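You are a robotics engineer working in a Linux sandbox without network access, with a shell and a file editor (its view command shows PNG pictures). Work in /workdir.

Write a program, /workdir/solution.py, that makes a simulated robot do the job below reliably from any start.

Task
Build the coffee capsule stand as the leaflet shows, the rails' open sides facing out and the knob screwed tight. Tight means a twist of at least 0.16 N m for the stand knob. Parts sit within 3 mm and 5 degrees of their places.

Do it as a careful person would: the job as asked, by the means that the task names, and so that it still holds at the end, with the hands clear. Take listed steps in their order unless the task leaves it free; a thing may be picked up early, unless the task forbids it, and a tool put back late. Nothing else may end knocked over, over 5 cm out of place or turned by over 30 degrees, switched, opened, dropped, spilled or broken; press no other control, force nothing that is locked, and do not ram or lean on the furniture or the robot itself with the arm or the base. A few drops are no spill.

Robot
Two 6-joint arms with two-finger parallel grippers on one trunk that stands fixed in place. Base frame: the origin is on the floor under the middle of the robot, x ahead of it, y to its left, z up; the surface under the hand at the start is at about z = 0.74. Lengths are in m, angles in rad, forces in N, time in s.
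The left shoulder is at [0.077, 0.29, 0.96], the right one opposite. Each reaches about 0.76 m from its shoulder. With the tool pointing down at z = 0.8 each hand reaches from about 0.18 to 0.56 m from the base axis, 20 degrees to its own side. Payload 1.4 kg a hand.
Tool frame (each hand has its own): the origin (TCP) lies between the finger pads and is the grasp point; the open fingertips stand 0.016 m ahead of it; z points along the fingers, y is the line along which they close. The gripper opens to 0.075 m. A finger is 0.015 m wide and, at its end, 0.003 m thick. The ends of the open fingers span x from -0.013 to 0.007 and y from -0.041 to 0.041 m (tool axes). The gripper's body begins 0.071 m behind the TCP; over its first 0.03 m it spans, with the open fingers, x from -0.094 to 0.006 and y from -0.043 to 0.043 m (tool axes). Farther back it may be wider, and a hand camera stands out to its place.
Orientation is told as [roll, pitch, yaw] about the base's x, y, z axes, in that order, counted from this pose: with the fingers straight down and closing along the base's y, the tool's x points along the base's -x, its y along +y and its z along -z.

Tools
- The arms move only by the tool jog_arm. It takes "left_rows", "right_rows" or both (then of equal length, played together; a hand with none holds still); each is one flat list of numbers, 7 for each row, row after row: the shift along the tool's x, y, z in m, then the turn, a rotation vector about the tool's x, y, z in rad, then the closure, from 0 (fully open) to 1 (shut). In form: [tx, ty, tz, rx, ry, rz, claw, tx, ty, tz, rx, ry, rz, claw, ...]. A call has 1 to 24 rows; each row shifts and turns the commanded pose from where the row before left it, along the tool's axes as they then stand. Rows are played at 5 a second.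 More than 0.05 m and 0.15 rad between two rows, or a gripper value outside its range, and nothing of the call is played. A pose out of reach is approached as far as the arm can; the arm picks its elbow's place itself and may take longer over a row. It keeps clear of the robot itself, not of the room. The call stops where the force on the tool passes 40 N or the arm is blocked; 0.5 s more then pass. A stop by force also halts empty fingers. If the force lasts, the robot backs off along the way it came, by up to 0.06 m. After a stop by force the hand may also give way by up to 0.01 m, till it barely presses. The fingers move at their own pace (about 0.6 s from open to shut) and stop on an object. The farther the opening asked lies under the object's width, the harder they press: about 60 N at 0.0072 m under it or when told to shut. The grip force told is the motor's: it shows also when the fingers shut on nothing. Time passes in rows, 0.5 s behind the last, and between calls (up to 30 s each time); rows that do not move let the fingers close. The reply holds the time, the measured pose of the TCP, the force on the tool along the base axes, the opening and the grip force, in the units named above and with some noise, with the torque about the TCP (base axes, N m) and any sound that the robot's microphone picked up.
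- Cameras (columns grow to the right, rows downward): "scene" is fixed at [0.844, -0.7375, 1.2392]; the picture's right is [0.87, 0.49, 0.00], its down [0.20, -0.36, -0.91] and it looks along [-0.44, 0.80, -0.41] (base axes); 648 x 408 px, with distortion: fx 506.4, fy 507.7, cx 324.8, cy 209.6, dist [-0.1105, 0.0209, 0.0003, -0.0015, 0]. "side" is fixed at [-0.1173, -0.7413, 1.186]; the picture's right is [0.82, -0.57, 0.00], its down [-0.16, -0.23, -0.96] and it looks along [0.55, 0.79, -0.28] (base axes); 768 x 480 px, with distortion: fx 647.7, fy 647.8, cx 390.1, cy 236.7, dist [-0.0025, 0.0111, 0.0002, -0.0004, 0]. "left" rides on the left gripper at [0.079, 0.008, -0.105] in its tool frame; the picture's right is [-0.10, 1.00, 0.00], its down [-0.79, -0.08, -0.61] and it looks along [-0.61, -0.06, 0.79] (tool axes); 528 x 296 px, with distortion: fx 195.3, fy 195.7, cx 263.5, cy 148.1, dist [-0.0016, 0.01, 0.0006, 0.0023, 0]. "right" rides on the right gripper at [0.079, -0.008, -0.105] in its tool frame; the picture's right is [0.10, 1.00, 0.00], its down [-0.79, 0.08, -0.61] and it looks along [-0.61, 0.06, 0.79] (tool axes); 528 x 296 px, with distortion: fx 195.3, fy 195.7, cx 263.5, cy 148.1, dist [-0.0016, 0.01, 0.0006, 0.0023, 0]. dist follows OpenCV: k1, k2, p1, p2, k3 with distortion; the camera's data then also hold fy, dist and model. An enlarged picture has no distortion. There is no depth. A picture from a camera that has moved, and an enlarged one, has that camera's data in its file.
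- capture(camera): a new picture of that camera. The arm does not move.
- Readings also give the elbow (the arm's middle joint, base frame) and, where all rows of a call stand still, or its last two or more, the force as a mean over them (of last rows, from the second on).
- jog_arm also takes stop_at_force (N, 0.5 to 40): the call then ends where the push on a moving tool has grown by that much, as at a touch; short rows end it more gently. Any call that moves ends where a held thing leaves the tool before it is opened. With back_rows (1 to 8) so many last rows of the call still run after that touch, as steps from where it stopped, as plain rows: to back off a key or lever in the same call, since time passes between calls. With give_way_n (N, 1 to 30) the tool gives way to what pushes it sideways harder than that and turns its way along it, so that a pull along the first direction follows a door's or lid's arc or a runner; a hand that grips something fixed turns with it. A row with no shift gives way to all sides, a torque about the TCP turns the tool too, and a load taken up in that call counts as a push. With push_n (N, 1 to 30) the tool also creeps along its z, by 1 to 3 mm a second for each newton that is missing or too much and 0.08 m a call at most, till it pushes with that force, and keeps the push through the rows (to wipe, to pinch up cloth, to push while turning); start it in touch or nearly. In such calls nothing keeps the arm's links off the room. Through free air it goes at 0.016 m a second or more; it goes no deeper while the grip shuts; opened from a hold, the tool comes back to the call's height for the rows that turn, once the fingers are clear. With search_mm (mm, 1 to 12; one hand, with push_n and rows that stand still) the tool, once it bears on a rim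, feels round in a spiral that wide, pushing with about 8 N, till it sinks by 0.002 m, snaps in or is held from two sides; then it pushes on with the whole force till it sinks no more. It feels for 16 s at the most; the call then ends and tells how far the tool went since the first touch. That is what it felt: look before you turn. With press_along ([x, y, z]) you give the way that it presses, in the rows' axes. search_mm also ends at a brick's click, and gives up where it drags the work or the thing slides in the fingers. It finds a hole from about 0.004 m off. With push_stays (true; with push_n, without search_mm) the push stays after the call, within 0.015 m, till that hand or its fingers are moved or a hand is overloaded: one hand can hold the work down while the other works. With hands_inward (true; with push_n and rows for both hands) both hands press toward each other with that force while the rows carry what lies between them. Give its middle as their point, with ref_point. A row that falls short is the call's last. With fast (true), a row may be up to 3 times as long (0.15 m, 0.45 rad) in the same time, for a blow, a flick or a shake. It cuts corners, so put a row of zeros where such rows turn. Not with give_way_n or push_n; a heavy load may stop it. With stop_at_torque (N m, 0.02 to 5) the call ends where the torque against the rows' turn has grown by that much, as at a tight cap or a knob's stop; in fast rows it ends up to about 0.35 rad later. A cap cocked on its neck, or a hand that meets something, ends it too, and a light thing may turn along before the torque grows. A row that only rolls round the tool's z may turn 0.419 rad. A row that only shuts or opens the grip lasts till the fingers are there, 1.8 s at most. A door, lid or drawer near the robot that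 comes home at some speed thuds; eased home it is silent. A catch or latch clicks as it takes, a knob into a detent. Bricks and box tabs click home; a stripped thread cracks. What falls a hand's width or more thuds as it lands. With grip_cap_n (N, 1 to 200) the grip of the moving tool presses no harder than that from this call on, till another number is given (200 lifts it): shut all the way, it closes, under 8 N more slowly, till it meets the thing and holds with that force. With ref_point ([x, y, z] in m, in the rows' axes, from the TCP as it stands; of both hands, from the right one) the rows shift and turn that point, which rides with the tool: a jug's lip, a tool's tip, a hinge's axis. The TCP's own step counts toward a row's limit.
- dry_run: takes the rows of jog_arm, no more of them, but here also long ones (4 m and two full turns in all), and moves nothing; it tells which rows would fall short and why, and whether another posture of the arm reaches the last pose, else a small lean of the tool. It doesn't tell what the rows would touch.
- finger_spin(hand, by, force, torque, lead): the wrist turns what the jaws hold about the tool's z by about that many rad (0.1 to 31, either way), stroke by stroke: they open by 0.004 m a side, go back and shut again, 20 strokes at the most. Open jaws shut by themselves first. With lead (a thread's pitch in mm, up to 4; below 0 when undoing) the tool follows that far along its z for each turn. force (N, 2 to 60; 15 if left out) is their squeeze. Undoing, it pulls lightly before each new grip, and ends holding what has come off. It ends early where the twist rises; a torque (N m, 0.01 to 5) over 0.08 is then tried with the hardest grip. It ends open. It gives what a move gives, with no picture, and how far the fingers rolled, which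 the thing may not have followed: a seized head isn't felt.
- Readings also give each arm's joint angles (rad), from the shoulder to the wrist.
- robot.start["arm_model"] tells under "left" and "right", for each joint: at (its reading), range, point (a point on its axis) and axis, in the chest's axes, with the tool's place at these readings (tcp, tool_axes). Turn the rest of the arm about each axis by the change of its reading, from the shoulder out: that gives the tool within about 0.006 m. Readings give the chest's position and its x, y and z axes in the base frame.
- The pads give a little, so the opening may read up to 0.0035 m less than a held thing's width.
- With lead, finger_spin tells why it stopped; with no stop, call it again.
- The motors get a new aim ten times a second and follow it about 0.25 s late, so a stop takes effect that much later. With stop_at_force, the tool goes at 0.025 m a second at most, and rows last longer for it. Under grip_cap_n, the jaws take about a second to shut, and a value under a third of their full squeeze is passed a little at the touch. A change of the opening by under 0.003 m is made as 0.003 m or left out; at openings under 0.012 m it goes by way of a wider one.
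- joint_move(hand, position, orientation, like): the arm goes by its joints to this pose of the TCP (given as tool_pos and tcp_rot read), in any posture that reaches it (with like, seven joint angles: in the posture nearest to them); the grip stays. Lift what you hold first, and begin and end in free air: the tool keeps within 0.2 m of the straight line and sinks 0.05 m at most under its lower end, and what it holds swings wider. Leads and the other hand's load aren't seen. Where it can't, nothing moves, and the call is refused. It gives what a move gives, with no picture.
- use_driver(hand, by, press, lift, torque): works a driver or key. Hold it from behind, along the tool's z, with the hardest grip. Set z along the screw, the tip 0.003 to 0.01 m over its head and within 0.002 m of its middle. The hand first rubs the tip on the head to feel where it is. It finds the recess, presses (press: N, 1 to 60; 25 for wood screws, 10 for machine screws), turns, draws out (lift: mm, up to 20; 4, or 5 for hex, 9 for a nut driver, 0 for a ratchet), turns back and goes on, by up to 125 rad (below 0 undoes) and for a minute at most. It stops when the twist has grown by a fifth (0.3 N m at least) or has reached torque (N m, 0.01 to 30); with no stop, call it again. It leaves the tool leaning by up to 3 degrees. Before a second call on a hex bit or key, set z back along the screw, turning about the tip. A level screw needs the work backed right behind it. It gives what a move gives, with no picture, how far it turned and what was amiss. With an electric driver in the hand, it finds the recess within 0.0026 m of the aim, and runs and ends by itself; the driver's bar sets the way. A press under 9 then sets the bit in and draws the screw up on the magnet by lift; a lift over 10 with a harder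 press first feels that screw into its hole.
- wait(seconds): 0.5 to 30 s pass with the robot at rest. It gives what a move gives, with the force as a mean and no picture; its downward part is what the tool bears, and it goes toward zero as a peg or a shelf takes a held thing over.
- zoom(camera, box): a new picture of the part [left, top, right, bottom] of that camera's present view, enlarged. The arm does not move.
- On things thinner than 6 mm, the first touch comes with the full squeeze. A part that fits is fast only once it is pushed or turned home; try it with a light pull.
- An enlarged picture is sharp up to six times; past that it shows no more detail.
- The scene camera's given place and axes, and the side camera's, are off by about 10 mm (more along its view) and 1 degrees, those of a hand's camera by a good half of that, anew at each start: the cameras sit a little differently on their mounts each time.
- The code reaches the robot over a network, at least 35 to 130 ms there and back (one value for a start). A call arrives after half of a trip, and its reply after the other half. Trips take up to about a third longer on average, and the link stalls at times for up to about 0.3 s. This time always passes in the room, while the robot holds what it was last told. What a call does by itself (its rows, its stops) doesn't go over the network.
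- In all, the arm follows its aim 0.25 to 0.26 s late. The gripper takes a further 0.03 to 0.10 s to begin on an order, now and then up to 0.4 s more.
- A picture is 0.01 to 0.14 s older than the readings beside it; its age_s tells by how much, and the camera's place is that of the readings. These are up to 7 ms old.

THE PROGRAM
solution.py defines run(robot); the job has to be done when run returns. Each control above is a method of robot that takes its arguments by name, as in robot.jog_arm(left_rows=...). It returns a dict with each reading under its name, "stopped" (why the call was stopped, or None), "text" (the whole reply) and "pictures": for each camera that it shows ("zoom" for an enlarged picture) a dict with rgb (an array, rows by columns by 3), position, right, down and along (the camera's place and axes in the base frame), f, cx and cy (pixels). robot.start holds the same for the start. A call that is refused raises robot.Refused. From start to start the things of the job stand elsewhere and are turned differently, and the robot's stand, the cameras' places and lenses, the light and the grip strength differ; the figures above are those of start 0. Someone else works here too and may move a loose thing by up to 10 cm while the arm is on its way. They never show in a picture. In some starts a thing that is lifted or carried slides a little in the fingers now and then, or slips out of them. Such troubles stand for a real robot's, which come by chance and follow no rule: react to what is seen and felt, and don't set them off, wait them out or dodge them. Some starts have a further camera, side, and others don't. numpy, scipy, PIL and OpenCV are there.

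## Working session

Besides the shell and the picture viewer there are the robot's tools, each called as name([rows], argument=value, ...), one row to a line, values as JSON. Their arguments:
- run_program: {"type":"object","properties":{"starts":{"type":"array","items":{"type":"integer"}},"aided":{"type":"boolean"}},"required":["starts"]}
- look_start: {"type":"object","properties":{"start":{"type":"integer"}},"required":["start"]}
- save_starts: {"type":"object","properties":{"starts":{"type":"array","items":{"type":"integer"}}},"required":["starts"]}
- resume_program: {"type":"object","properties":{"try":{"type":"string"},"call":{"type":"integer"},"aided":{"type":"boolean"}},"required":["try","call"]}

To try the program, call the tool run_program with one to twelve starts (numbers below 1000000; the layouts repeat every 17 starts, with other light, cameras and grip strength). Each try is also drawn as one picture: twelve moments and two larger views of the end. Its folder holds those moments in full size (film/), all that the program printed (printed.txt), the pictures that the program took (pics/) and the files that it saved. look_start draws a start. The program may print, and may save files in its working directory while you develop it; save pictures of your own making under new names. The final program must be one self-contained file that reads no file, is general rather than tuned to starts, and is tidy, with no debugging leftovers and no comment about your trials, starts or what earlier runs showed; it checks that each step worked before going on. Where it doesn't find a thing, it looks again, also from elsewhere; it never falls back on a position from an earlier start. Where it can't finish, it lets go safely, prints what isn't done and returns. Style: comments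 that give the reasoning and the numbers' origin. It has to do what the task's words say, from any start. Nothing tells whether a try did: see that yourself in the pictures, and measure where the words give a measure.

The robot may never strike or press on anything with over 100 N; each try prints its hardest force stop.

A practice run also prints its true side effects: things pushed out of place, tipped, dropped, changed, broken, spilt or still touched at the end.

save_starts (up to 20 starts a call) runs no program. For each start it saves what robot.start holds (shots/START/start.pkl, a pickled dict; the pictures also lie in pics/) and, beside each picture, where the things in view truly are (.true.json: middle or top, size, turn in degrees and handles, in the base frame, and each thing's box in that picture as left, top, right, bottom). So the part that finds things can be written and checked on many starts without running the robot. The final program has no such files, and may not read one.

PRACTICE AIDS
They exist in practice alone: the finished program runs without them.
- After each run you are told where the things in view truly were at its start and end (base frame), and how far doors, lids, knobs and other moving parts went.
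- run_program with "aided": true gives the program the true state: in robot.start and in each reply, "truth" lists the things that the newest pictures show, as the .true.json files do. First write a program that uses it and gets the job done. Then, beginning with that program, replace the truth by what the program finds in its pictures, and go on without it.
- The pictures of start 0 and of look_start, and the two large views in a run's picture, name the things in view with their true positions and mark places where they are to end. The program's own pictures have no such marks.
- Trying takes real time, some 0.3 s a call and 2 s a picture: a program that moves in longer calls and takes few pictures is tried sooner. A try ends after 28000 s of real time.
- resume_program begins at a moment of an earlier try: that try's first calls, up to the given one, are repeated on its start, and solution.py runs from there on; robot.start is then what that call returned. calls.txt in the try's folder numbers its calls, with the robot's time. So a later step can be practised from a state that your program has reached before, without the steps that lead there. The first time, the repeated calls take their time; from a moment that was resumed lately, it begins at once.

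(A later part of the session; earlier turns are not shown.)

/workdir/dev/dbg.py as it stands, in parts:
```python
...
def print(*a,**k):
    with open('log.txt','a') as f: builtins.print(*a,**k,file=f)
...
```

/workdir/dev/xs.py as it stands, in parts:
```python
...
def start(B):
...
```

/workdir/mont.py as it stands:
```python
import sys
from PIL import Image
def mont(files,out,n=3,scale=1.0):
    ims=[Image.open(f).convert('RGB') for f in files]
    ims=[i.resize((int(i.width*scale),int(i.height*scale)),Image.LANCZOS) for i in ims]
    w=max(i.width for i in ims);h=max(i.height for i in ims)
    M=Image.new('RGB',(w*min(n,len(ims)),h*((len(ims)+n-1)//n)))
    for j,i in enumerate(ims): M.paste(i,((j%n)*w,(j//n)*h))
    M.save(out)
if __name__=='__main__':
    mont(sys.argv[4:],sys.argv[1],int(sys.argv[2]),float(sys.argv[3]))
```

```bash
cd /workdir && cat dev/dbg.py dev/mk.sh lg lg2 rng; ls runs | tail -20
```

```text
# ======================= development aids (not part of the final program) =======================
import os, time, pickle
np.set_printoptions(precision=2,suppress=True,linewidth=200)
import builtins
def print(*a,**k):
    with open('log.txt','a') as f: builtins.print(*a,**k,file=f)
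SC=np.r_[[MM]*3,[DEG]*3]
class Abort(BaseException): pass
LIMIT=[6,1300]
class Spy:
    def __init__(s,r): s.r=r; s.start=r.start; s.Refused=r.Refused; s.n=0; s.bad=0; s.truth=r.start.get('truth'); s.t0=time.time()
    def __getattr__(s,name):
        def call(**k):
            if s.bad>LIMIT[0] or s.n>LIMIT[1]: raise Abort()
            s.n+=1; r=getattr(s.r,name)(**k)
            if r.get('truth'): s.truth=r['truth']
            if name!='zoom':
                x=[l for l in r['text'].split('\n') if not l.startswith(('left_','right_','chest','time_s','taken','head pan')) and 'joints allow' not in l and not l.startswith('stops so far')]
                if x: print(f'   [{s.n}] ',' | '.join(x)[:400])
            return r
        return call
def tru(word):
    return [(t['centre'],t.get('yaw'),t.get('tilt')) for t in SPY.truth or [] if word in t['name']]
def draw(view,traces):
    im=(255*(view.rgb/255.)**.8).astype(np.uint8)
    for t in traces:
        if t.view is view:
            for p,h in zip(t.pixels,t.hits()):
                x,y=np.round(p).astype(int)
                if 0<=x<im.shape[1] and 0<=y<im.shape[0]: im[y,x]=(0,255,255) if h else (255,0,255)
    return im
def snap(traces,tag=''):
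    V=list(dict.fromkeys(t.view for t in traces)); os.makedirs('d',exist_ok=True)
    if V:
        im=np.hstack([draw(v,traces) for v in V]); cv2.putText(im,f'{SPY.n} {tag}',(4,290),0,.5,(255,255,0),1); cv2.imwrite(f'd/{SPY.n:04d}{tag}.png',im[...,::-1])
def outside(cam,X,size,tag):
    p=SPY.start['pictures'].get(cam)
    if p is None: return
    c=apply(inv(campose0(p)),X); K=np.array([[p['f'],0,p['cx']],[0,p['fy'],p['cy']],[0,0,1]])
    (u,v)=cv2.projectPoints(c[None],np.zeros(3),np.zeros(3),K,np.array(p['dist'],float))[0].ravel(); r=size/2*p['f']/c[2]; h,w=p['rgb'].shape[:2]
    try: im=SPY.zoom(camera=cam,box=[max(0,u-r),max(0,v-r),min(w,u+r),min(h,v+r)])['pictures']['zoom']['rgb'].copy()
    except SPY.Refused: return
    os.makedirs('d',exist_ok=True); cv2.putText(im,f'{SPY.n} {tag}',(4,20),0,.6,(255,255,0),1); cv2.imwrite(f'd/o{SPY.n:04d}{tag}.png',im[...,::-1])
campose0=camera_pose

import traceback
np.set_printoptions(precision=1)
def st(arm): return f"{arm.side[0]} lead {arm.lead[:3]/MM} gap {arm.opening:.1f}"
def ps(p): return f'{p.name} {p.place/MM} tilt {tilt_of(p.pose)/DEG:.1f} yaw {bearing_of(p.pose[:3,0])/DEG:.0f}' if p.known else p.name+' lost'
def spy(cls,name,after):
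    f=getattr(cls,name)
    def g(s,*a,**k):
        t=time.process_time(); r=f(s,*a,**k); x=after(s,r,*a); t=time.process_time()-t
        if x: print(f'[{SPY.n}] {name}',' '.join(str(x).split()),f'({t:.0f}s)' if t>2 else '')
        return r
    setattr(cls,name,g)
_meas=Bench.measure
def bodies_of(s): return [s.board,*s.parts,s.left.hand,s.right.hand,s.left.camera,s.right.camera]
def record(s,arm,views,parts):
    B=bodies_of(s)
    with open('states.pkl','ab') as f: pickle.dump(dict(n=SPY.n,arm=arm.side,views=len(views),state=[(b.local,B.index(b.parent) if b.parent else None) for b in B],parts={B.index(p):d for p,d in parts.items()},
        load=[a.load and B.index(a.load) for a in s.arms],read=arm.read,err=arm.error.at(arm.read),opening=[a.opening for a in s.arms]),f)
def meas(s,arm,views,parts):
    record(s,arm,views,parts); T=arm.pose; P={p:p.local for p in parts or {}}; tr=_meas(s,arm,views,parts); snap(tr)
    names=list(dict.fromkeys(x.body for x in tr if x.body.name!='holder')); d=lambda a,b:'%.1f/%.1f'%(norm(offset(a,b)[:3])/MM,norm(offset(a,b)[3:])/DEG)
    print(f'  [{SPY.n}] look',arm.side[0],d(T,arm.pose),' '.join(f"{'*'*(b is arm.load)}{b.name[:5]}:{100*share_met(tr,b):.0f}"+(f'({d(P[b],b.local)})' if b in P else '') for b in names))
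    if arm.load and 'swivel' in [f.name for f in traceback.extract_stack()]: print(f'[{SPY.n}] in hand lean {lean_of(inv(arm.load.local))/DEG:.0f} pad {apply(inv(arm.load.local),PAD)/MM} met {share_met(tr,arm.load):.2f}')
    return tr
Bench.measure=meas
def note(s,view,part,traces,merit):
    print(f'  [{SPY.n}] try',ps(part),f'{merit:.2f}',len(traces[0].points) if traces else 0)
    if merit>.7: snap(traces,f'c{merit*100:.0f}')
Finder.note=note
spy(Finder,'first_fix',lambda s,r,arm,*a:f'{r} {offset(arm.read,arm.pose)/SC} mat {arm.mat_colour}')
spy(Bench,'find_mount',lambda s,r,arm,v:f'{r} {offset(arm.told_mount,arm.camera.local)/SC}')
spy(Finder,'find_board',lambda s,r:f'{s.board.place/MM}')
spy(Finder,'search',lambda s,r,p,*a:ps(p))
spy(Hands,'plan',lambda s,r,p,*a:f'{p.name} '+(f'{r[0].side} lean {lean_of(r[1])/DEG:.0f} z {apply(r[1],PAD)[2]/MM:.0f} from {wrap(heading_of(p.pose@r[1]))/DEG:.0f} to {r[2].name} {wrap(heading_of(r[2].pose@r[1]))/DEG:.0f}' if r else 'NONE'))
spy(Hands,'grasp',lambda s,r,arm,p,h:st(arm)+f' off {offset(h,inv(p.local))/SC}')
spy(Hands,'lower',lambda s,r,arm,*a:f'{r/MM:.1f} '+st(arm))
spy(Job,'start_thread',lambda s,r,arm,*a:f'{s.knob.local[2,3]/MM:.1f}')
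spy(Job,'find_stand',lambda s,r:ps(s.foot))
spy(Job,'stand_up',lambda s,r,p:'.')
spy(Hands,'shove',lambda s,r,p:'.')
spy(Hands,'put_aside',lambda s,r,arm:'.')
spy(Hands,'swivel',lambda s,r,arm:f'lean {lean_of(inv(arm.load.local))/DEG:.0f} pad {apply(inv(arm.load.local),PAD)/MM}')
spy(Hands,'landing',lambda s,r,arm,*a:f'{(r[:3,3]-s.board.place)/MM} tilt {tilt_of(r)/DEG:.0f} in hand {lean_of(inv(arm.load.local))/DEG:.0f}')
spy(Job,'turn_carousel',lambda s,r,arm,a:f'{a/DEG:.0f} '+st(arm))
spy(Job,'twist_read',lambda s,r,arm:f'{r} lead {arm.lead[5]/DEG:.1f} h {heading_of(arm.pose)/DEG:.1f} at {(s.knob.place-s.foot.place)/MM} F {arm.value("ft_force")}')
spy(Job,'tighten',lambda s,r,arm,f:f'{r} {s.twist:.2f} friction {f}')
spy(Job,'inspect',lambda s,r,arm,p=None:ps(p) if p else 'stand')
_bi=Job.sits_in
def bi(s,p,seat):
    r=_bi(s,p,seat); d=offset(seat.pose,p.pose)
    if r or (norm(d[:3])<.02 and (p in s.rails or abs(d[5])<(.8 if p is s.cream else .27))): print(f'[{SPY.n}] sits',p.name,r,d/SC)
    return r
Job.sits_in=bi
_ti=Trouble.__init__
def ti(s,*a):
    SPY.bad+=1; _ti(s,*a); print(f'[{SPY.n}] TROUBLE',*a,'<'.join(f.name for f in traceback.extract_stack()[-2:4:-1] if f.name!='g')[:90])
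Trouble.__init__=ti
_run=run
def run(robot):
    global SPY
    SPY=Spy(robot)
    try: _run(SPY)
    except Abort: print('ABORT')
    finally: print('cpu %.0f wall %.0f'%(time.process_time(),time.time()-SPY.t0))
#!/bin/bash
cd /workdir/dev; cat [a-h]_*.py "$@" > ../solution.py; python3 -m py_compile ../solution.py
#!/bin/bash
# lg RUN : short log
grep -v "^  \[.*\] \(look\|try\)\|twist_read\|^Trying" /workdir/runs/$1/log.txt | sed 's/  */ /g' | cut -c1-${2:-170}
#!/bin/bash
# lg2 BATCH : events only
for d in /workdir/runs/$1*; do echo "== $(basename $d) $(grep -c wriggle $d/log.txt) $(grep -o '^\[[0-9]*\] inspect [a-z]*' $d/log.txt | awk '{printf "%s%s ", substr($3,1,2), $1}' | tr -d '[]')"; grep -i "TROUBLE\|tighten\|stand_up\|shove\|swivel\|DROP\|built\|Stopped\|ABORT\|^   \[\|NOT FOUND\|sits.*False" $d/log.txt | sed 's/  */ /g;s/<advance.*//' | cut -c1-${2:-130} | uniq | head -${3:-22}; grep -i "error\|Traceback" $d/printed.txt | head -3; done
#!/bin/bash
awk -F'[][]' -v a=$2 -v b=$3 '$2+0>=a && $2+0<=b' /workdir/runs/$1/log.txt | sed 's/  */ /g;s/\[ /[/g;s/board:100 //' | cut -c1-${4:-140}
013_start28
013_start9
014_start17
014_start18
014_start20
014_start22
014_start23
014_start25
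014_start27
014_start30
015_start17
015_start18
016_start34
016_start39
016_start45
016_start50
017_start34
017_start39
017_start45
017_start50
```

```bash
cd /workdir && ./rng 017_start34 150 240; echo; sed -n '210,228p' runs/017_start34/calls.txt | cut -c1-200; ls runs/017_start34 runs/017_start34/film
```

```text
 [156] look r 0.4/0.2 foot:83(0.2/0.0) black:99(0.1/0.0) *rail:94(0.3/0.3)
[161] lower 12.5 r lead [-1. -0.7 -9.3] gap 51.9 
[167] lower 1.9 r lead [0.8 3. -7.9] gap 51.9 
 [169] look r 0.6/0.2 foot:87(0.5/0.0) black:97(0.3/2.2) *rail:93(0.9/2.1)
[171] turn_carousel -16 r lead [0.9 0.4 -1.8] gap 51.7 
 [178] look r 1.4/0.1 foot:86(0.3/0.0) black:95(0.7/1.4) rail:53
 [180] look r 0.2/0.0 foot:86(0.1/0.0) black:95(0.0/0.1) rail:92(3.8/3.3)
[180] sits rail True [0.7 1.3 -0.6 -0.1 -0.1 -0.1]
[180] inspect rail [412.7 -4.5 843.9] tilt 2.9 yaw -8 
[180] plan rail right lean 40 z 22 from 0 to slot 82 
 [184] look r 1.4/0.1 rail:91(0.5/0.7)
 [187] look r 0.8/0.2 rail:95(0.3/1.3)
[191] grasp r lead [0.5 0.5 -1.1] gap 51.9 off [1.5 0.8 0.6 -0.3 -0.3 -0.5] 
 [194] look r 1.0/0.2 *rail:95(1.2/1.1)
 [197] look r 1.9/0.4 foot:81(0.5/0.0) black:99(0.0/0.2) rail:96 *rail:93(0.3/0.6)
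 [202] look r 0.2/0.1 foot:78(0.3/0.0) black:99(0.0/0.1) rail:95 *rail:94(0.0/0.2)
[212] lower 1.9 r lead [2.2 1.6 -9.2] gap 51.9 
 [214] look r 1.2/0.0 foot:88(0.1/0.0) black:93(0.1/1.7) rail:93 *rail:95(0.7/1.1)
[216] turn_carousel -91 r lead [-0.4 0.4 -2.3] gap 51.9 
 [223] look r 0.7/0.2 board:97 foot:88(0.1/0.0) black:98(0.3/3.8) rail:98 rail:31
 [225] look r 0.2/0.0 board:98 foot:87(0.1/0.0) black:98(0.0/0.3) rail:91(0.4/0.9) rail:57(15.4/21.7)
 [225] look r 0.1/0.0 board:98 foot:88(0.0/0.0) black:98(0.0/0.3) rail:95(0.2/0.6) rail:50(17.7/50.5)
 [225] look r 0.0/0.0 board:97 foot:85(0.0/0.0) black:98(0.0/0.2) rail:92(0.2/0.7) rail:56(19.3/58.0)
[225] sits rail True [-0.3 -0. -0.3 -0.4 0.1 0.8]
[225] sits rail False [14.3 -2.3 11.1 -0.4 1.2 21.1]
[225] TROUBLE the rail is not in its seat inspect<mount<advance<build
 [229] look r 0.2/0.0 board:96 foot:86(0.1/0.0) black:98(0.1/0.3) rail:98
 [231] look r 0.1/0.0 board:97 foot:89(0.2/0.0) black:96(0.0/0.4) rail:96(0.9/0.5)
[231] sits rail True [0.3 0.8 -0.3 0.1 -0.1 0.5]
[231] inspect stand 
 [233] try rail [494.8 -7.6 845.8] tilt 0.6 yaw 174 0.31 267
 [234] try rail [417.4 -4.9 846.7] tilt 3.7 yaw -18 0.37 424
 [235] try rail [451.2 -49.4 849.7] tilt 1.1 yaw 79 0.48 385
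 [236] try rail [319.4 44.3 755.7] tilt 89.7 yaw -85 0.82 501
 [236] try rail [320. 42.3 755.1] tilt 89.3 yaw 52 0.94 652
 [236] try rail [306.5 -7.8 796.1] tilt 73.2 yaw 105 0.00 409
 [236] try rail [307.6 -9.9 793.2] tilt 73.2 yaw -75 0.00 314
 [236] try rail [320. 42.2 755.1] tilt 89.3 yaw 52 0.93 652
 [236] try rail [307.1 -8.5 790.7] tilt 77.3 yaw -75 0.00 317
 [236] try rail [304.7 -5.2 795.3] tilt 79.0 yaw 104 0.00 324
 [236] try rail [308. -0.8 774.3] tilt 92.9 yaw 105 0.00 304
 [236] try rail [306.9 5.3 775.7] tilt 83.9 yaw 105 0.00 436
 [236] try rail [312.3 -5.6 795.1] tilt 64.6 yaw 105 0.63 459
 [236] try rail [304.9 29.5 796.4] tilt 49.2 yaw 106 0.54 472
 [236] try rail [308.8 -2.6 790.5] tilt 70.9 yaw -79 0.66 351
 [236] try rail [304.7 -2.6 769.1] tilt 85.5 yaw -75 0.00 430
 [236] try rail [300.5 -6.4 793.5] tilt 75.9 yaw 106 0.00 201
 [236] try rail [319.4 44.3 755.7] tilt 89.7 yaw -84 0.82 497
 [236] try rail [319.7 37.9 788.8] tilt 48.5 yaw -75 0.42 385
 [237] try rail [306.5 0.5 776.5] tilt 91.5 yaw -75 0.00 318
 [237] try rail [305.7 -0.4 778.2] tilt 89.9 yaw -73 0.00 312
 [237] try rail [302.2 -9.9 790.9] tilt 74.5 yaw -75 0.00 315
 [237] try rail [286.8 0.5 774.7] tilt 85.9 yaw 105 0.00 381
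 [237] try rail [300.2 -12.3 795.5] tilt 82.2 yaw -71 0.00 303
 [237] try rail [286.9 9.1 792.3] tilt 64.2 yaw 103 0.00 291
 [237] try rail [281.2 -3.1 778.3] tilt 65.9 yaw 118 0.00 272
 [237] try rail [304.3 36.1 759.3] tilt 88.3 yaw -76 0.48 392
 [237] try rail [284.2 4.4 796.4] tilt 50.8 yaw 105 0.48 424
 [237] try rail [307.5 29.3 769.3] tilt 80.9 yaw 96 0.41 606
 [237] try rail [291.6 19.9 808.2] tilt 49.3 yaw -77 0.31 410
 [237] try rail [288.9 -9.2 781.6] tilt 70.6 yaw 126 0.00 310
 [237] try rail [293.9 8.5 795.5] tilt 50.4 yaw -69 0.51 562
 [237] try rail [298.7 -11.1 813.5] tilt 26.2 yaw -71 0.42 488
 [237] try rail [294.7 14.8 790. ] tilt 69.9 yaw 103 0.48 330
 [237] try rail [302.1 -11.7 795.8] tilt 74.7 yaw -71 0.00 309
 [238] try rail [326. 38.6 788.1] tilt 47.6 yaw -77 0.30 589
 [238] try rail [323.7 37.4 789.9] tilt 49.1 yaw -76 0.31 622
 [238] try rail [331.8 36.9 795.7] tilt 45.1 yaw 105 0.51 347
 [238] try rail [333.2 41. 792.1] tilt 45.8 yaw -75 0.43 372
 [238] try rail [346.2 38.6 794.5] tilt 49.7 yaw -77 0.32 561
 [238] try rail [329.2 37.6 794.3] tilt 47.1 yaw 105 0.48 401
 [238] try rail [327.3 36.8 790.7] tilt 46.2 yaw -77 0.31 571
 [239] try rail [267.3 18.4 772.4] tilt 78.6 yaw -56 0.00 359
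 [239] try rail [265. 10.1 776.9] tilt 63.0 yaw 117 0.00 235
 [239] try rail [276.1 7.3 778.6] tilt 95.1 yaw 91 0.00 258
 [239] try rail [261.3 27.8 757.4] tilt 90.6 yaw 106 0.00 374

210 200.5 s jog_arm
211 201.3 s jog_arm
212 202.0 s jog_arm
213 202.1 s zoom
214 202.1 s zoom
215 203.3 s jog_arm
216 206.7 s jog_arm
217 207.4 s jog_arm
218 208.6 s jog_arm
219 210.3 s jog_arm
220 213.1 s jog_arm
221 214.6 s jog_arm
222 214.7 s zoom
223 214.8 s zoom
224 215.2 s zoom
225 215.2 s zoom
226 218.0 s jog_arm
227 219.2 s jog_arm
228 219.2 s zoom
runs/017_start34:
calls.txt
d
film
film.png
log.txt
pics
printed.txt
solution.py
states.pkl

runs/017_start34/film:
00_0s.png
01_36s.png
02_76s.png
03_116s.png
04_164s.png
05_237s.png
06_405s.png
07_578s.png
08_751s.png
09_876s.png
10_1024s.png
11_1176s.png
```

```bash
cd /workdir && ./rng 017_start39 170 225; echo; ./rng 017_start39 270 335
```

```text
 [171] look r 1.2/0.1 rail:89(0.2/1.6)
[176] grasp r lead [0.7 0. -0. ] gap 51.9 off [1. 0.8 0.4 -0. -0.4 -0.4] 
 [179] look r 0.9/0.1 *rail:92(1.4/1.0)
 [182] look r 0.8/0.3 foot:83(0.6/0.0) black:99(0.1/0.6) *rail:92(28.7/8.0)
 [186] look r 1.1/0.2 foot:85(0.8/0.0) black:98(0.0/0.3) *rail:93(0.2/1.0)
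 [192] look r 0.5/0.2 foot:75(0.4/0.0) black:97(0.0/0.1) *rail:92(0.1/0.1)
[203] lower 1.9 r lead [-2.6 -2.1 -8.1] gap 52.1 
 [205] look r 1.2/0.3 foot:76(0.9/0.0) black:97(0.1/3.5) *rail:93(4.3/4.5)
[207] turn_carousel -64 r lead [-0.6 0.7 -2.3] gap 52.1 
 [214] look r 0.3/0.1 foot:88(0.7/0.0) black:92(0.9/0.9) rail:38
 [216] look r 0.2/0.1 foot:84(0.1/0.0) black:93(0.0/0.1) rail:41(5.6/5.9)
 [216] look r 0.0/0.0 foot:84(0.0/0.0) black:93(0.0/0.0) rail:39(0.5/1.9)
 [216] look r 0.0/0.0 foot:84(0.0/0.0) black:94(0.0/0.0) rail:39(1.1/1.4)
[216] TROUBLE the rail is not in its seat inspect<mount<advance<build
 [220] look r 0.1/0.0 foot:87(0.1/0.0) black:86(0.1/0.2)
[220] inspect stand 
 [222] try rail [469.8 45.5 846. ] tilt 2.6 yaw -97 0.20 309
 [223] try rail [415.3 16.7 842.5] tilt 3.1 yaw -10 0.41 343
 [224] try rail [457.2 -24.3 849.1] tilt 2.9 yaw 82 0.45 469
 [225] try rail [427.8 58.1 807.7] tilt 48.1 yaw -25 0.68 306
 [225] try rail [466.2 78.8 787.4] tilt 62.6 yaw -42 0.43 353
 [225] try rail [468.4 105.6 777.7] tilt 87.4 yaw -33 0.48 216
 [225] try rail [470.1 101.3 796.6] tilt 68.5 yaw -39 0.51 330
 [225] try rail [469.9 86.8 788.1] tilt 58.3 yaw -40 0.46 298
 [225] try rail [444.1 47.5 807.3] tilt 50.0 yaw -39 0.35 325
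 [225] try rail [466. 80.7 789.6] tilt 61.1 yaw 139 0.41 335
 [225] try rail [421.5 45.1 814.1] tilt 33.9 yaw 159 0.52 291
 [225] try rail [445.3 52. 814.7] tilt 57.5 yaw -38 0.41 348
 [225] try rail [456.2 84.1 776.4] tilt 92.8 yaw -26 0.49 285
 [225] try rail [466.2 81.1 790.1] tilt 60.8 yaw 139 0.38 338
 [225] try rail [469.8 97.9 796.6] tilt 70.1 yaw 143 0.35 389
 [225] try rail [460.8 107.5 775.9] tilt 84.9 yaw -23 0.00 124
 [225] try rail [446.7 42.8 813.8] tilt 26.7 yaw -30 0.35 376
 [225] try rail [438.3 59.3 810.3] tilt 52.2 yaw 151 0.44 311
 [225] try rail [423.6 38. 816.1] tilt 35.9 yaw -21 0.37 290

 [270] try rail [460. -30.7 846.1] tilt 2.1 yaw 84 0.29 383
 [271] try rail [472.9 -108.6 818.4] tilt 57.2 yaw -178 0.27 378
 [271] try rail [433.9 -33.2 818.4] tilt 15.7 yaw 174 0.33 504
 [271] try rail [439.2 -42.7 820.2] tilt 22.7 yaw -8 0.35 623
 [271] try rail [467.9 -110.3 815.8] tilt 59.3 yaw 179 0.20 334
 [271] try rail [469.9 -82.3 818.6] tilt 46.5 yaw 7 0.32 596
 [271] try rail [478.6 -136.6 797.9] tilt 57.1 yaw -25 0.39 324
 [271] try rail [437.6 -43.8 812.7] tilt 19.0 yaw 163 0.38 505
 [271] try rail [473.2 -137.4 784.6] tilt 48.4 yaw 159 0.39 369
 [271] try rail [435.2 -38.4 827.7] tilt 24.2 yaw -178 0.39 537
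 [271] try rail [487.1 -82.4 833.2] tilt 65.9 yaw 177 0.24 522
 [271] try rail [465.7 -87. 825.4] tilt 56.8 yaw 175 0.37 434
 [271] try rail [436.3 -45.9 819.4] tilt 21.3 yaw 165 0.41 534
 [271] try rail [474.5 -104.8 813.6] tilt 56.7 yaw 176 0.21 443
 [271] try rail [440.1 -49.2 822.4] tilt 26.8 yaw -15 0.35 638
 [271] try rail [478.1 -140.5 791.1] tilt 52.6 yaw -30 0.38 307
 [271] try rail [469.4 -89. 825.8] tilt 55.4 yaw -7 0.32 498
 [272] try rail [411.4 -5.2 818.9] tilt 49.7 yaw -165 0.54 358
 [272] try rail [412.9 -31.3 822. ] tilt 53.0 yaw -169 0.36 507
 [272] try rail [408.7 -7. 818.4] tilt 50.3 yaw 18 0.48 403
 [272] try rail [442.3 -18.6 810.4] tilt 68.7 yaw 24 0.40 516
 [272] try rail [442.2 -37. 808.7] tilt 63.7 yaw 36 0.40 525
 [272] try rail [416.6 -26.8 820.3] tilt 58.0 yaw 14 0.37 423
 [272] try rail [430.2 -30.2 823.1] tilt 58.0 yaw -168 0.37 555
 [272] try rail [409.6 -4.6 833.5] tilt 0.6 yaw 173 0.61 428
 [272] try rail [405.4 31.7 824.8] tilt 31.1 yaw 22 0.50 522
 [272] try rail [420.1 -5.1 820.9] tilt 50.5 yaw 25 0.27 475
 [272] try rail [395.9 26.7 830.3] tilt 34.8 yaw -162 0.55 585
 [272] try rail [409. -4.8 819. ] tilt 42.6 yaw 18 0.48 429
 [272] try rail [444.1 -38.8 805. ] tilt 68.9 yaw -150 0.33 537
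 [272] try rail [394.7 29.6 828.6] tilt 30.2 yaw -162 0.54 618
 [272] try rail [427.1 -13.6 821. ] tilt 45.3 yaw 30 0.46 449
 [272] try rail [407.4 1. 830.9] tilt 1.3 yaw 174 0.59 549
 [273] try rail [439.5 -50. 820.1] tilt 24.7 yaw 162 0.46 487
 [273] try rail [436. -40.9 813.1] tilt 14.1 yaw 174 0.35 451
 [273] try rail [438.5 -40.5 820.1] tilt 21.6 yaw -8 0.33 567
 [273] try rail [459.7 -30. 829.8] tilt 38.7 yaw 174 0.35 459
 [273] try rail [427. -24.4 822.2] tilt 12.2 yaw 174 0.25 483
 [273] try rail [443.6 -36.4 828.4] tilt 24.6 yaw -164 0.40 523
 [273] try rail [434.2 -37.4 815.6] tilt 14.4 yaw 174 0.40 467
 [273] try rail [438.6 -31. 815.3] tilt 14.7 yaw -6 0.39 545
 [273] try rail [439.5 -42.4 820.1] tilt 22.8 yaw -9 0.34 568
 [273] try rail [465.3 -76.9 778.7] tilt 78.8 yaw 38 0.25 327
 [273] try rail [440.6 -50.4 824.7] tilt 33.0 yaw -18 0.23 590
 [273] try rail [444.9 -42.3 803.6] tilt 12.2 yaw -5 0.47 495
 [273] try rail [439.5 -43.8 813.3] tilt 18.6 yaw 157 0.36 451
 [273] try rail [435.1 -55.6 821.3] tilt 32.4 yaw 142 0.35 553
 [273] try rail [430.8 -27.8 812.3] tilt 7.7 yaw 174 0.36 421
 [273] try rail [450.7 -36.5 826.7] tilt 56.5 yaw 32 0.25 409
 [274] try rail [435.9 -31.9 820.3] tilt 17.6 yaw -9 0.31 551
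 [274] try rail [438.7 -33.4 820.1] tilt 19.4 yaw -5 0.39 535
 [274] try rail [423.4 -13.7 822.1] tilt 8.1 yaw 175 0.27 435
 [274] try rail [441.2 -28.8 825. ] tilt 18.9 yaw -164 0.42 479
 [274] try rail [440.6 -28.2 824.7] tilt 19.7 yaw -165 0.40 476
 [274] try rail [443.4 -22.7 826.5] tilt 21.5 yaw 19 0.38 483
 [274] try rail [449.9 -27.8 828.2] tilt 28.0 yaw 17 0.35 488
 [274] try rail [438.1 -28.1 824.5] tilt 18.6 yaw -170 0.44 468
 [274] try rail [444.4 -36.9 829.6] tilt 26.1 yaw -161 0.39 525
 [274] try rail [438.5 -33. 820.3] tilt 19.3 yaw -5 0.41 537
 [274] try rail [459.1 -22.8 837.4] tilt 42.7 yaw -171 0.26 541
 [274] try rail [438.6 -32.8 820.4] tilt 19.1 yaw -4 0.40 543
 [274] try rail [461.2 -29.3 828.7] tilt 38.8 yaw 174 0.28 419
 [274] try rail [449.8 -37.6 820.7] tilt 80.5 yaw 177 0.40 542
 [274] try rail [449.2 -20.7 808.4] tilt 72.4 yaw 24 0.38 383
 [274] try rail [424.6 -11.1 826.4] tilt 12.5 yaw -10 0.43 578
 [277] look r 0.6/0.1 board:100
 [279] try rail [466. 45.2 845. ] tilt 4.2 yaw -107 0.28 416
 [280] try rail [420.1 11.1 845.8] tilt 3.9 yaw -7 0.32 741
 [281] try rail [456.1 -33.8 845.2] tilt 3.0 yaw 77 0.18 492
 [282] try rail [420.3 63.4 856. ] tilt 32.3 yaw 154 0.49 375
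 [282] try rail [425.5 53.7 849.8] tilt 30.1 yaw -19 0.50 604
 [282] try rail [423.6 63. 858.1] tilt 35.2 yaw -26 0.46 509
 [282] try rail [431. 53.4 852.9] tilt 1.5 yaw 153 0.56 413
 [282] try rail [412.3 42.8 847.3] tilt 26.6 yaw 154 0.58 541
 [282] try rail [415.1 44.2 841.3] tilt 37.8 yaw -34 0.41 615
 [282] try rail [428.9 47.4 855.6] tilt 0.9 yaw 153 0.51 398
 [282] try rail [414.2 44. 841.9] tilt 30.3 yaw 154 0.63 645
 [282] try rail [411.7 13.9 843.8] tilt 13.1 yaw -7 0.84 789
 [282] try rail [425.7 56.3 853.9] tilt 32.8 yaw -18 0.48 577
 [282] try rail [421.8 47.6 853.8] tilt 43.1 yaw 177 0.57 426
 [282] try rail [412.2 44.3 846.1] tilt 33.9 yaw -28 0.57 548
 [282] try rail [425.6 65.1 854. ] tilt 38.8 yaw -26 0.47 517
 [282] try rail [411.7 13.9 843.8] tilt 13.1 yaw -7 0.83 790
 [282] try rail [425.4 53.5 850. ] tilt 31.5 yaw -19 0.51 598
 [282] try rail [438.4 67.1 843. ] tilt 15.8 yaw -28 0.47 505
[282] search rail [411.7 13.9 843.8] tilt 13.1 yaw -7 (82s)
[282] sits rail True [-10.9 1.4 0.1 -1.4 -9.9 -0.3]
[282] plan rail right lean 40 z 22 from 0 to slot 83 
 [286] look r 0.9/0.2 rail:93(0.8/0.9)
 [289] look r 0.9/0.2 rail:93(0.5/0.7)
[292] grasp r lead [1.3 0.6 -0.9] gap 51.9 off [-0.3 -0.9 -0.3 -0.1 -0.1 -0.1] 
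 [295] look r 1.2/0.1 *rail:94(1.2/1.4)
 [298] look r 0.7/0.3 foot:85(0.1/0.0) black:97(0.0/0.1) rail:96 *rail:95(0.4/1.1)
 [303] look r 0.3/0.1 foot:89(0.1/0.0) black:95(0.0/0.0) rail:99 *rail:91(0.2/0.2)
[312] lower 2.3 r lead [1.9 1.8 -10.3] gap 51.9 
 [314] look r 1.1/0.1 foot:85(0.1/0.0) black:92(0.1/1.6) rail:97 *rail:93(0.6/1.1)
[316] turn_carousel -91 r lead [1.3 -0.2 -1.3] gap 51.9 
 [323] look r 0.3/0.1 foot:72(0.2/0.0) black:83(0.5/4.5) rail:24 rail:28
 [323] look r 0.0/0.0 foot:72(0.0/0.0) black:82(0.0/0.0) rail:24 rail:29
 [323] look r 0.0/0.0 foot:72(0.0/0.0) black:83(0.0/0.0) rail:22 rail:29
 [325] look r 0.1/0.0 foot:71(0.1/0.0) black:81(0.0/0.2) rail:93(11.2/9.8) rail:42(10.0/13.7)
 [325] look r 0.0/0.0 foot:72(0.0/0.0) black:82(0.0/0.0) rail:93(0.1/0.3) rail:48(2.3/1.4)
 [325] look r 0.0/0.0 foot:72(0.0/0.0) black:82(0.0/0.0) rail:92(0.2/0.1) rail:43(3.4/5.7)
[325] sits rail True [-0.1 -0.2 -0.4 -0.4 0. 0.6]
[325] TROUBLE the rail is not in its seat inspect<mount<advance<build
 [329] look r 0.4/0.1 foot:73(0.1/0.0) black:85(0.2/0.3) rail:95
 [331] look r 0.0/0.0 foot:84(0.1/0.0) black:89(0.1/0.3) rail:95(1.0/0.5)
[331] sits rail True [0.5 0.8 -0.4 0.1 -0.1 0.5]
[331] inspect stand 
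 [333] try rail [503.6 6.3 847.1] tilt 1.6 yaw 177 0.38 300
 [334] try rail [426.1 10.3 844.7] tilt 2.0 yaw -7 0.26 395
 [335] try rail [459.8 -18.9 848.4] tilt 0.5 yaw 83 0.41 456
```

```bash
cd /workdir && ls runs/017_start39/d | sed -n '1,400p' | awk '$0>="0200" && $0<="0345"' | tr '\n' ' '; python3 mont.py v/a.png 2 0.8 runs/017_start39/d/0205.png runs/017_start39/d/0216.png runs/017_start39/d/0314.png runs/017_start39/d/0325.png runs/017_start34/d/0214.png runs/017_start34/d/0225.png; ./lg 017_start39 | awk -F'[][]' '$2+0>=325 && $2+0<=420'
```

```text
0205.png 0214.png 0216.png 0220.png 0230.png 0233c73.png 0237.png 0240c78.png 0248.png 0257.png 0266.png 0277.png 0282c83.png 0282c84.png 0286.png 0289.png 0295.png 0298.png 0303.png 0314.png 0323.png 0325.png 0329.png 0331.png 0336c79.png 0341.png [325] sits rail True [-0.1 -0.2 -0.4 -0.4 0. 0.6]
[325] TROUBLE the rail is not in its seat inspect<mount<advance<build
[331] sits rail True [ 0.5 0.8 -0.4 0.1 -0.1 0.5]
[331] inspect stand 
[368] search rail [350.9 -5.6 778.8] tilt 70.1 yaw -164 (82s)
[368] plan rail NONE 
[368] plan rail NONE 
[378] grasp r lead [-0.7 -0.1 -2. ] gap 51.9 off [-0.7 0.1 0. -0. 0. -0.1] 
[381] landing [-150. -60. 7.9] tilt 90 in hand 105 
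[392] lower 2.8 r lead [ 0.9 -1.1 -15.1] gap 51.9 
[395] put_aside . 
```

View /workdir/v/a.png

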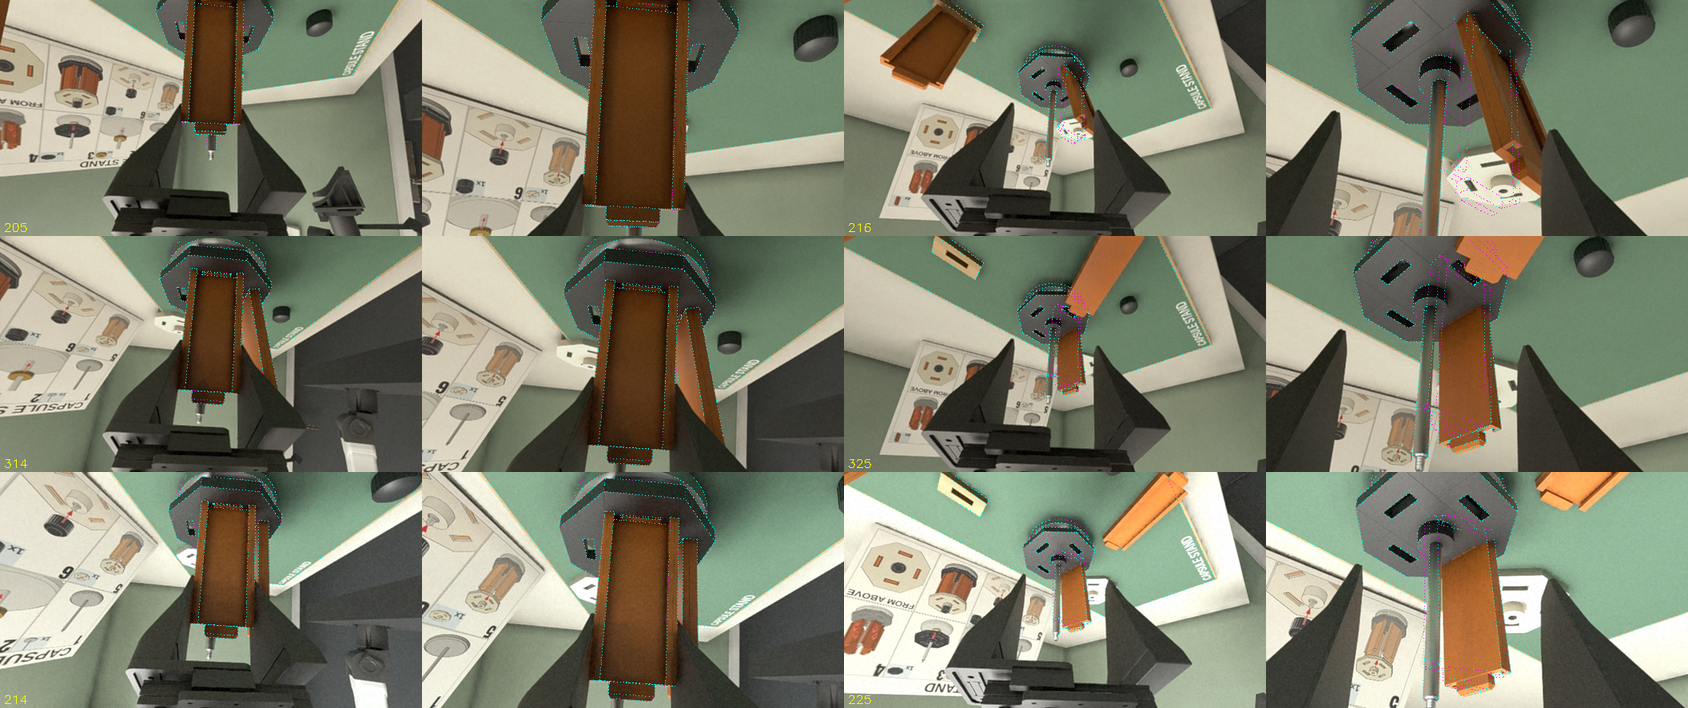

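```bash
cd /workdir && cat > solution.py <<'E'
import numpy as np, cv2
def run(robot):
    X=np.array([0.43,0,0.86]); ims=[]
    print({k:v for k,v in robot.start.items() if k.startswith('right')})
    for cam in ('scene','side'):
        try: p=robot.capture(camera=cam)['pictures'][cam]
        except robot.Refused: continue
        R=np.array([p['right'],p['down'],p['along']]); c=R@(X-p['position'])
        u,v=p['cx']+p['f']*c[0]/c[2],p['cy']+p['f']*c[1]/c[2]; r=0.13*p['f']/c[2]
        ims.append(cv2.resize(robot.zoom(camera=cam,box=[u-r,v-r,u+r,v+r])['pictures']['zoom']['rgb'],(500,500)))
    ims.append(cv2.resize(robot.zoom(camera='right',box=[116,0,412,296])['pictures']['zoom']['rgb'],(500,500)))
    cv2.imwrite('look.png',np.hstack(ims)[...,::-1])
E
```

```text
(no output)
```

resume_program(try="017_start34", call=216)

```text
start 34: the program ran to its end; ended at 207 s after 5 calls; force stops 0; side effects: cs rail0 is still touched; picture: runs/018_start34/film.png
truly, at the start (base frame, m): thrust bearing middle [0.356, 0.107, 0.756], turned -151.0 degrees; black stand disc middle [0.329, 0.349, 0.764], turned 13.0 degrees; capsule rail middle [0.478, -0.17, 0.821], turned -90.0 degrees; capsule rail middle [0.478, -0.27, 0.821], turned -90.0 degrees; capsule rail middle [0.378, -0.17, 0.821], turned -90.0 degrees; capsule rail middle [0.378, -0.27, 0.821], turned -90.0 degrees; cream stand disc middle [0.51, 0.168, 0.764], turned 46.0 degrees; stand knob middle [0.31, -0.046, 0.763], turned -175.0 degrees; capsule stand foot middle [0.46, 0.0, 0.845], turned -90.0 degrees; green work board middle [0.43, 0.0, 0.752], turned -90.0 degrees; capsule stand leaflet middle [0.73, -0.064, 0.873], turned -85.0 degrees
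truly, at the end (base frame, m): thrust bearing middle [0.46, 0.0, 0.772], turned -146.0 degrees; black stand disc middle [0.46, 0.0, 0.79], turned 173.0 degrees; capsule rail middle [0.419, 0.008, 0.845], turned -99.0 degrees; capsule rail middle [0.478, -0.27, 0.821], turned -90.0 degrees; capsule rail middle [0.464, 0.044, 0.844], turned 173.0 degrees; capsule rail middle [0.378, -0.27, 0.821], turned -90.0 degrees; cream stand disc middle [0.51, 0.168, 0.764], turned 46.0 degrees; stand knob middle [0.31, -0.046, 0.763], turned -175.0 degrees; capsule stand foot middle [0.46, 0.0, 0.845], turned -90.0 degrees; green work board middle [0.43, 0.0, 0.752], turned -90.0 degrees; capsule stand leaflet middle [0.73, -0.064, 0.873], turned -85.0 degrees
truly, parts that move: letter box door of flat 8 turns from 0 (shut) to 88 (open) degrees: 0 at the start, 0 to 0 on the way, 0 at the end; letter flap of flat 8 turns from 0 (shut) to 80 (open) degrees: -0 at the start, -0 to -0 on the way, -0 at the end; letter box door of flat 6 turns from 0 (shut) to 88 (open) degrees: 0 at the start, 0 to 0 on the way, 0 at the end; letter box lock of flat 8 turns from 0 (shut) to 90 (open) degrees: 0 at the start, 0 to 0 on the way, 0 at the end; letter flap of flat 6 turns from 0 (shut) to 80 (open) degrees: -0 at the start, -0 to -0 on the way, -0 at the end; letter box lock of flat 6 turns from 0 (shut) to 90 (open) degrees: 0 at the start, 0 to 0 on the way, 0 at the end; letter box lock of flat 7 turns from 0 (shut) to 90 (open) degrees: 0 at the start, 0 to 0 on the way, 0 at the end; letter box lock of flat 5 turns from 0 (shut) to 90 (open) degrees: 0 at the start, 0 to 0 on the way, 0 at the end
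{'right_tool_pos': [0.4128, 0.017, 0.882], 'right_tcp_rot': [-0.026, -0.744, -0.185], 'right_ft_force': [-1.8, -2.7, -0.4], 'right_torque': [-0.04, 0.01, 0.05], 'right_grip_width': 0.0519, 'right_finger_force': 29.4, 'right_joint angles': [0.885, 0.586, 0.0, 1.538, 0.628, 2.222, 0.948], 'right_elbow': [0.1649, -0.172, 1.1801], "right joints allow a turn about the tool's z of": [1.047, -3.142]}
```

resume_program(try="017_start34", call=218)

```text
start 34: the program ran to its end; ended at 209 s after 5 calls; force stops 0; side effects: cs rail2 is still touched; picture: runs/019_start34/film.png
truly, at the start (base frame, m): thrust bearing middle [0.356, 0.107, 0.756], turned -151.0 degrees; black stand disc middle [0.329, 0.349, 0.764], turned 13.0 degrees; capsule rail middle [0.478, -0.17, 0.821], turned -90.0 degrees; capsule rail middle [0.478, -0.27, 0.821], turned -90.0 degrees; capsule rail middle [0.378, -0.17, 0.821], turned -90.0 degrees; capsule rail middle [0.378, -0.27, 0.821], turned -90.0 degrees; cream stand disc middle [0.51, 0.168, 0.764], turned 46.0 degrees; stand knob middle [0.31, -0.046, 0.763], turned -175.0 degrees; capsule stand foot middle [0.46, 0.0, 0.845], turned -90.0 degrees; green work board middle [0.43, 0.0, 0.752], turned -90.0 degrees; capsule stand leaflet middle [0.73, -0.064, 0.873], turned -85.0 degrees
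truly, at the end (base frame, m): black stand disc middle [0.46, 0.0, 0.79], turned 173.0 degrees; capsule rail middle [0.418, 0.008, 0.845], turned -99.0 degrees; capsule rail middle [0.478, -0.27, 0.821], turned -90.0 degrees; capsule rail middle [0.464, 0.044, 0.844], turned 173.0 degrees; capsule rail middle [0.378, -0.27, 0.821], turned -90.0 degrees; cream stand disc middle [0.51, 0.168, 0.764], turned 46.0 degrees; stand knob middle [0.31, -0.046, 0.763], turned -175.0 degrees; capsule stand foot middle [0.46, 0.0, 0.845], turned -90.0 degrees; green work board middle [0.43, 0.0, 0.752], turned -90.0 degrees; capsule stand leaflet middle [0.73, -0.064, 0.873], turned -85.0 degrees
{'right_tool_pos': [0.4129, 0.0167, 0.8819], 'right_tcp_rot': [-0.026, -0.743, -0.185], 'right_ft_force': [-0.3, 0.4, 0.3], 'right_mean force': [-0.36, -0.65, 0.37], 'right_torque': [0.0, 0.02, 0.03], 'right_grip_width': 0.0598, 'right_finger_force': 0.1, 'right_joint angles': [0.885, 0.585, 0.0, 1.538, 0.628, 2.222, 0.946], 'right_elbow': [0.165, -0.1718, 1.18], "right joints allow a turn about the tool's z of": [1.047, -3.142]}
```

resume_program(try="017_start34", call=219)

```text
start 34: the program ran to its end; ended at 211 s after 5 calls; force stops 0; side effects: none; picture: runs/020_start34/film.png
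truly, at the start (base frame, m): thrust bearing middle [0.356, 0.107, 0.756], turned -151.0 degrees; black stand disc middle [0.329, 0.349, 0.764], turned 13.0 degrees; capsule rail middle [0.478, -0.17, 0.821], turned -90.0 degrees; capsule rail middle [0.478, -0.27, 0.821], turned -90.0 degrees; capsule rail middle [0.378, -0.17, 0.821], turned -90.0 degrees; capsule rail middle [0.378, -0.27, 0.821], turned -90.0 degrees; cream stand disc middle [0.51, 0.168, 0.764], turned 46.0 degrees; stand knob middle [0.31, -0.046, 0.763], turned -175.0 degrees; capsule stand foot middle [0.46, 0.0, 0.845], turned -90.0 degrees; green work board middle [0.43, 0.0, 0.752], turned -90.0 degrees; capsule stand leaflet middle [0.73, -0.064, 0.873], turned -85.0 degrees
truly, at the end (base frame, m): black stand disc middle [0.46, 0.0, 0.79], turned 173.0 degrees; capsule rail middle [0.417, 0.008, 0.845], turned -99.0 degrees; capsule rail middle [0.478, -0.27, 0.821], turned -90.0 degrees; capsule rail middle [0.464, 0.044, 0.844], turned 173.0 degrees; capsule rail middle [0.378, -0.27, 0.821], turned -90.0 degrees; cream stand disc middle [0.51, 0.168, 0.764], turned 46.0 degrees; stand knob middle [0.31, -0.046, 0.763], turned -175.0 degrees; capsule stand foot middle [0.46, 0.0, 0.845], turned -90.0 degrees; green work board middle [0.43, 0.0, 0.752], turned -90.0 degrees; capsule stand leaflet middle [0.73, -0.064, 0.873], turned -85.0 degrees
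{'right_tool_pos': [0.4123, 0.0149, 0.9162], 'right_tcp_rot': [-0.037, -0.74, -0.178], 'right_ft_force': [0.0, 0.2, -1.6], 'right_torque': [0.0, -0.02, 0.0], 'right_grip_width': 0.0598, 'right_finger_force': 0.1, 'right_joint angles': [0.883, 0.552, 0.0, 1.45, 0.757, 2.222, 0.946], 'right_elbow': [0.1599, -0.178, 1.1851], "right joints allow a turn about the tool's z of": [1.047, -3.142]}
```

```bash
cd /workdir && python3 mont.py v/a.png 1 0.9 runs/018_start34/look.png runs/019_start34/look.png runs/020_start34/look.png
```

```text
(no output)
```

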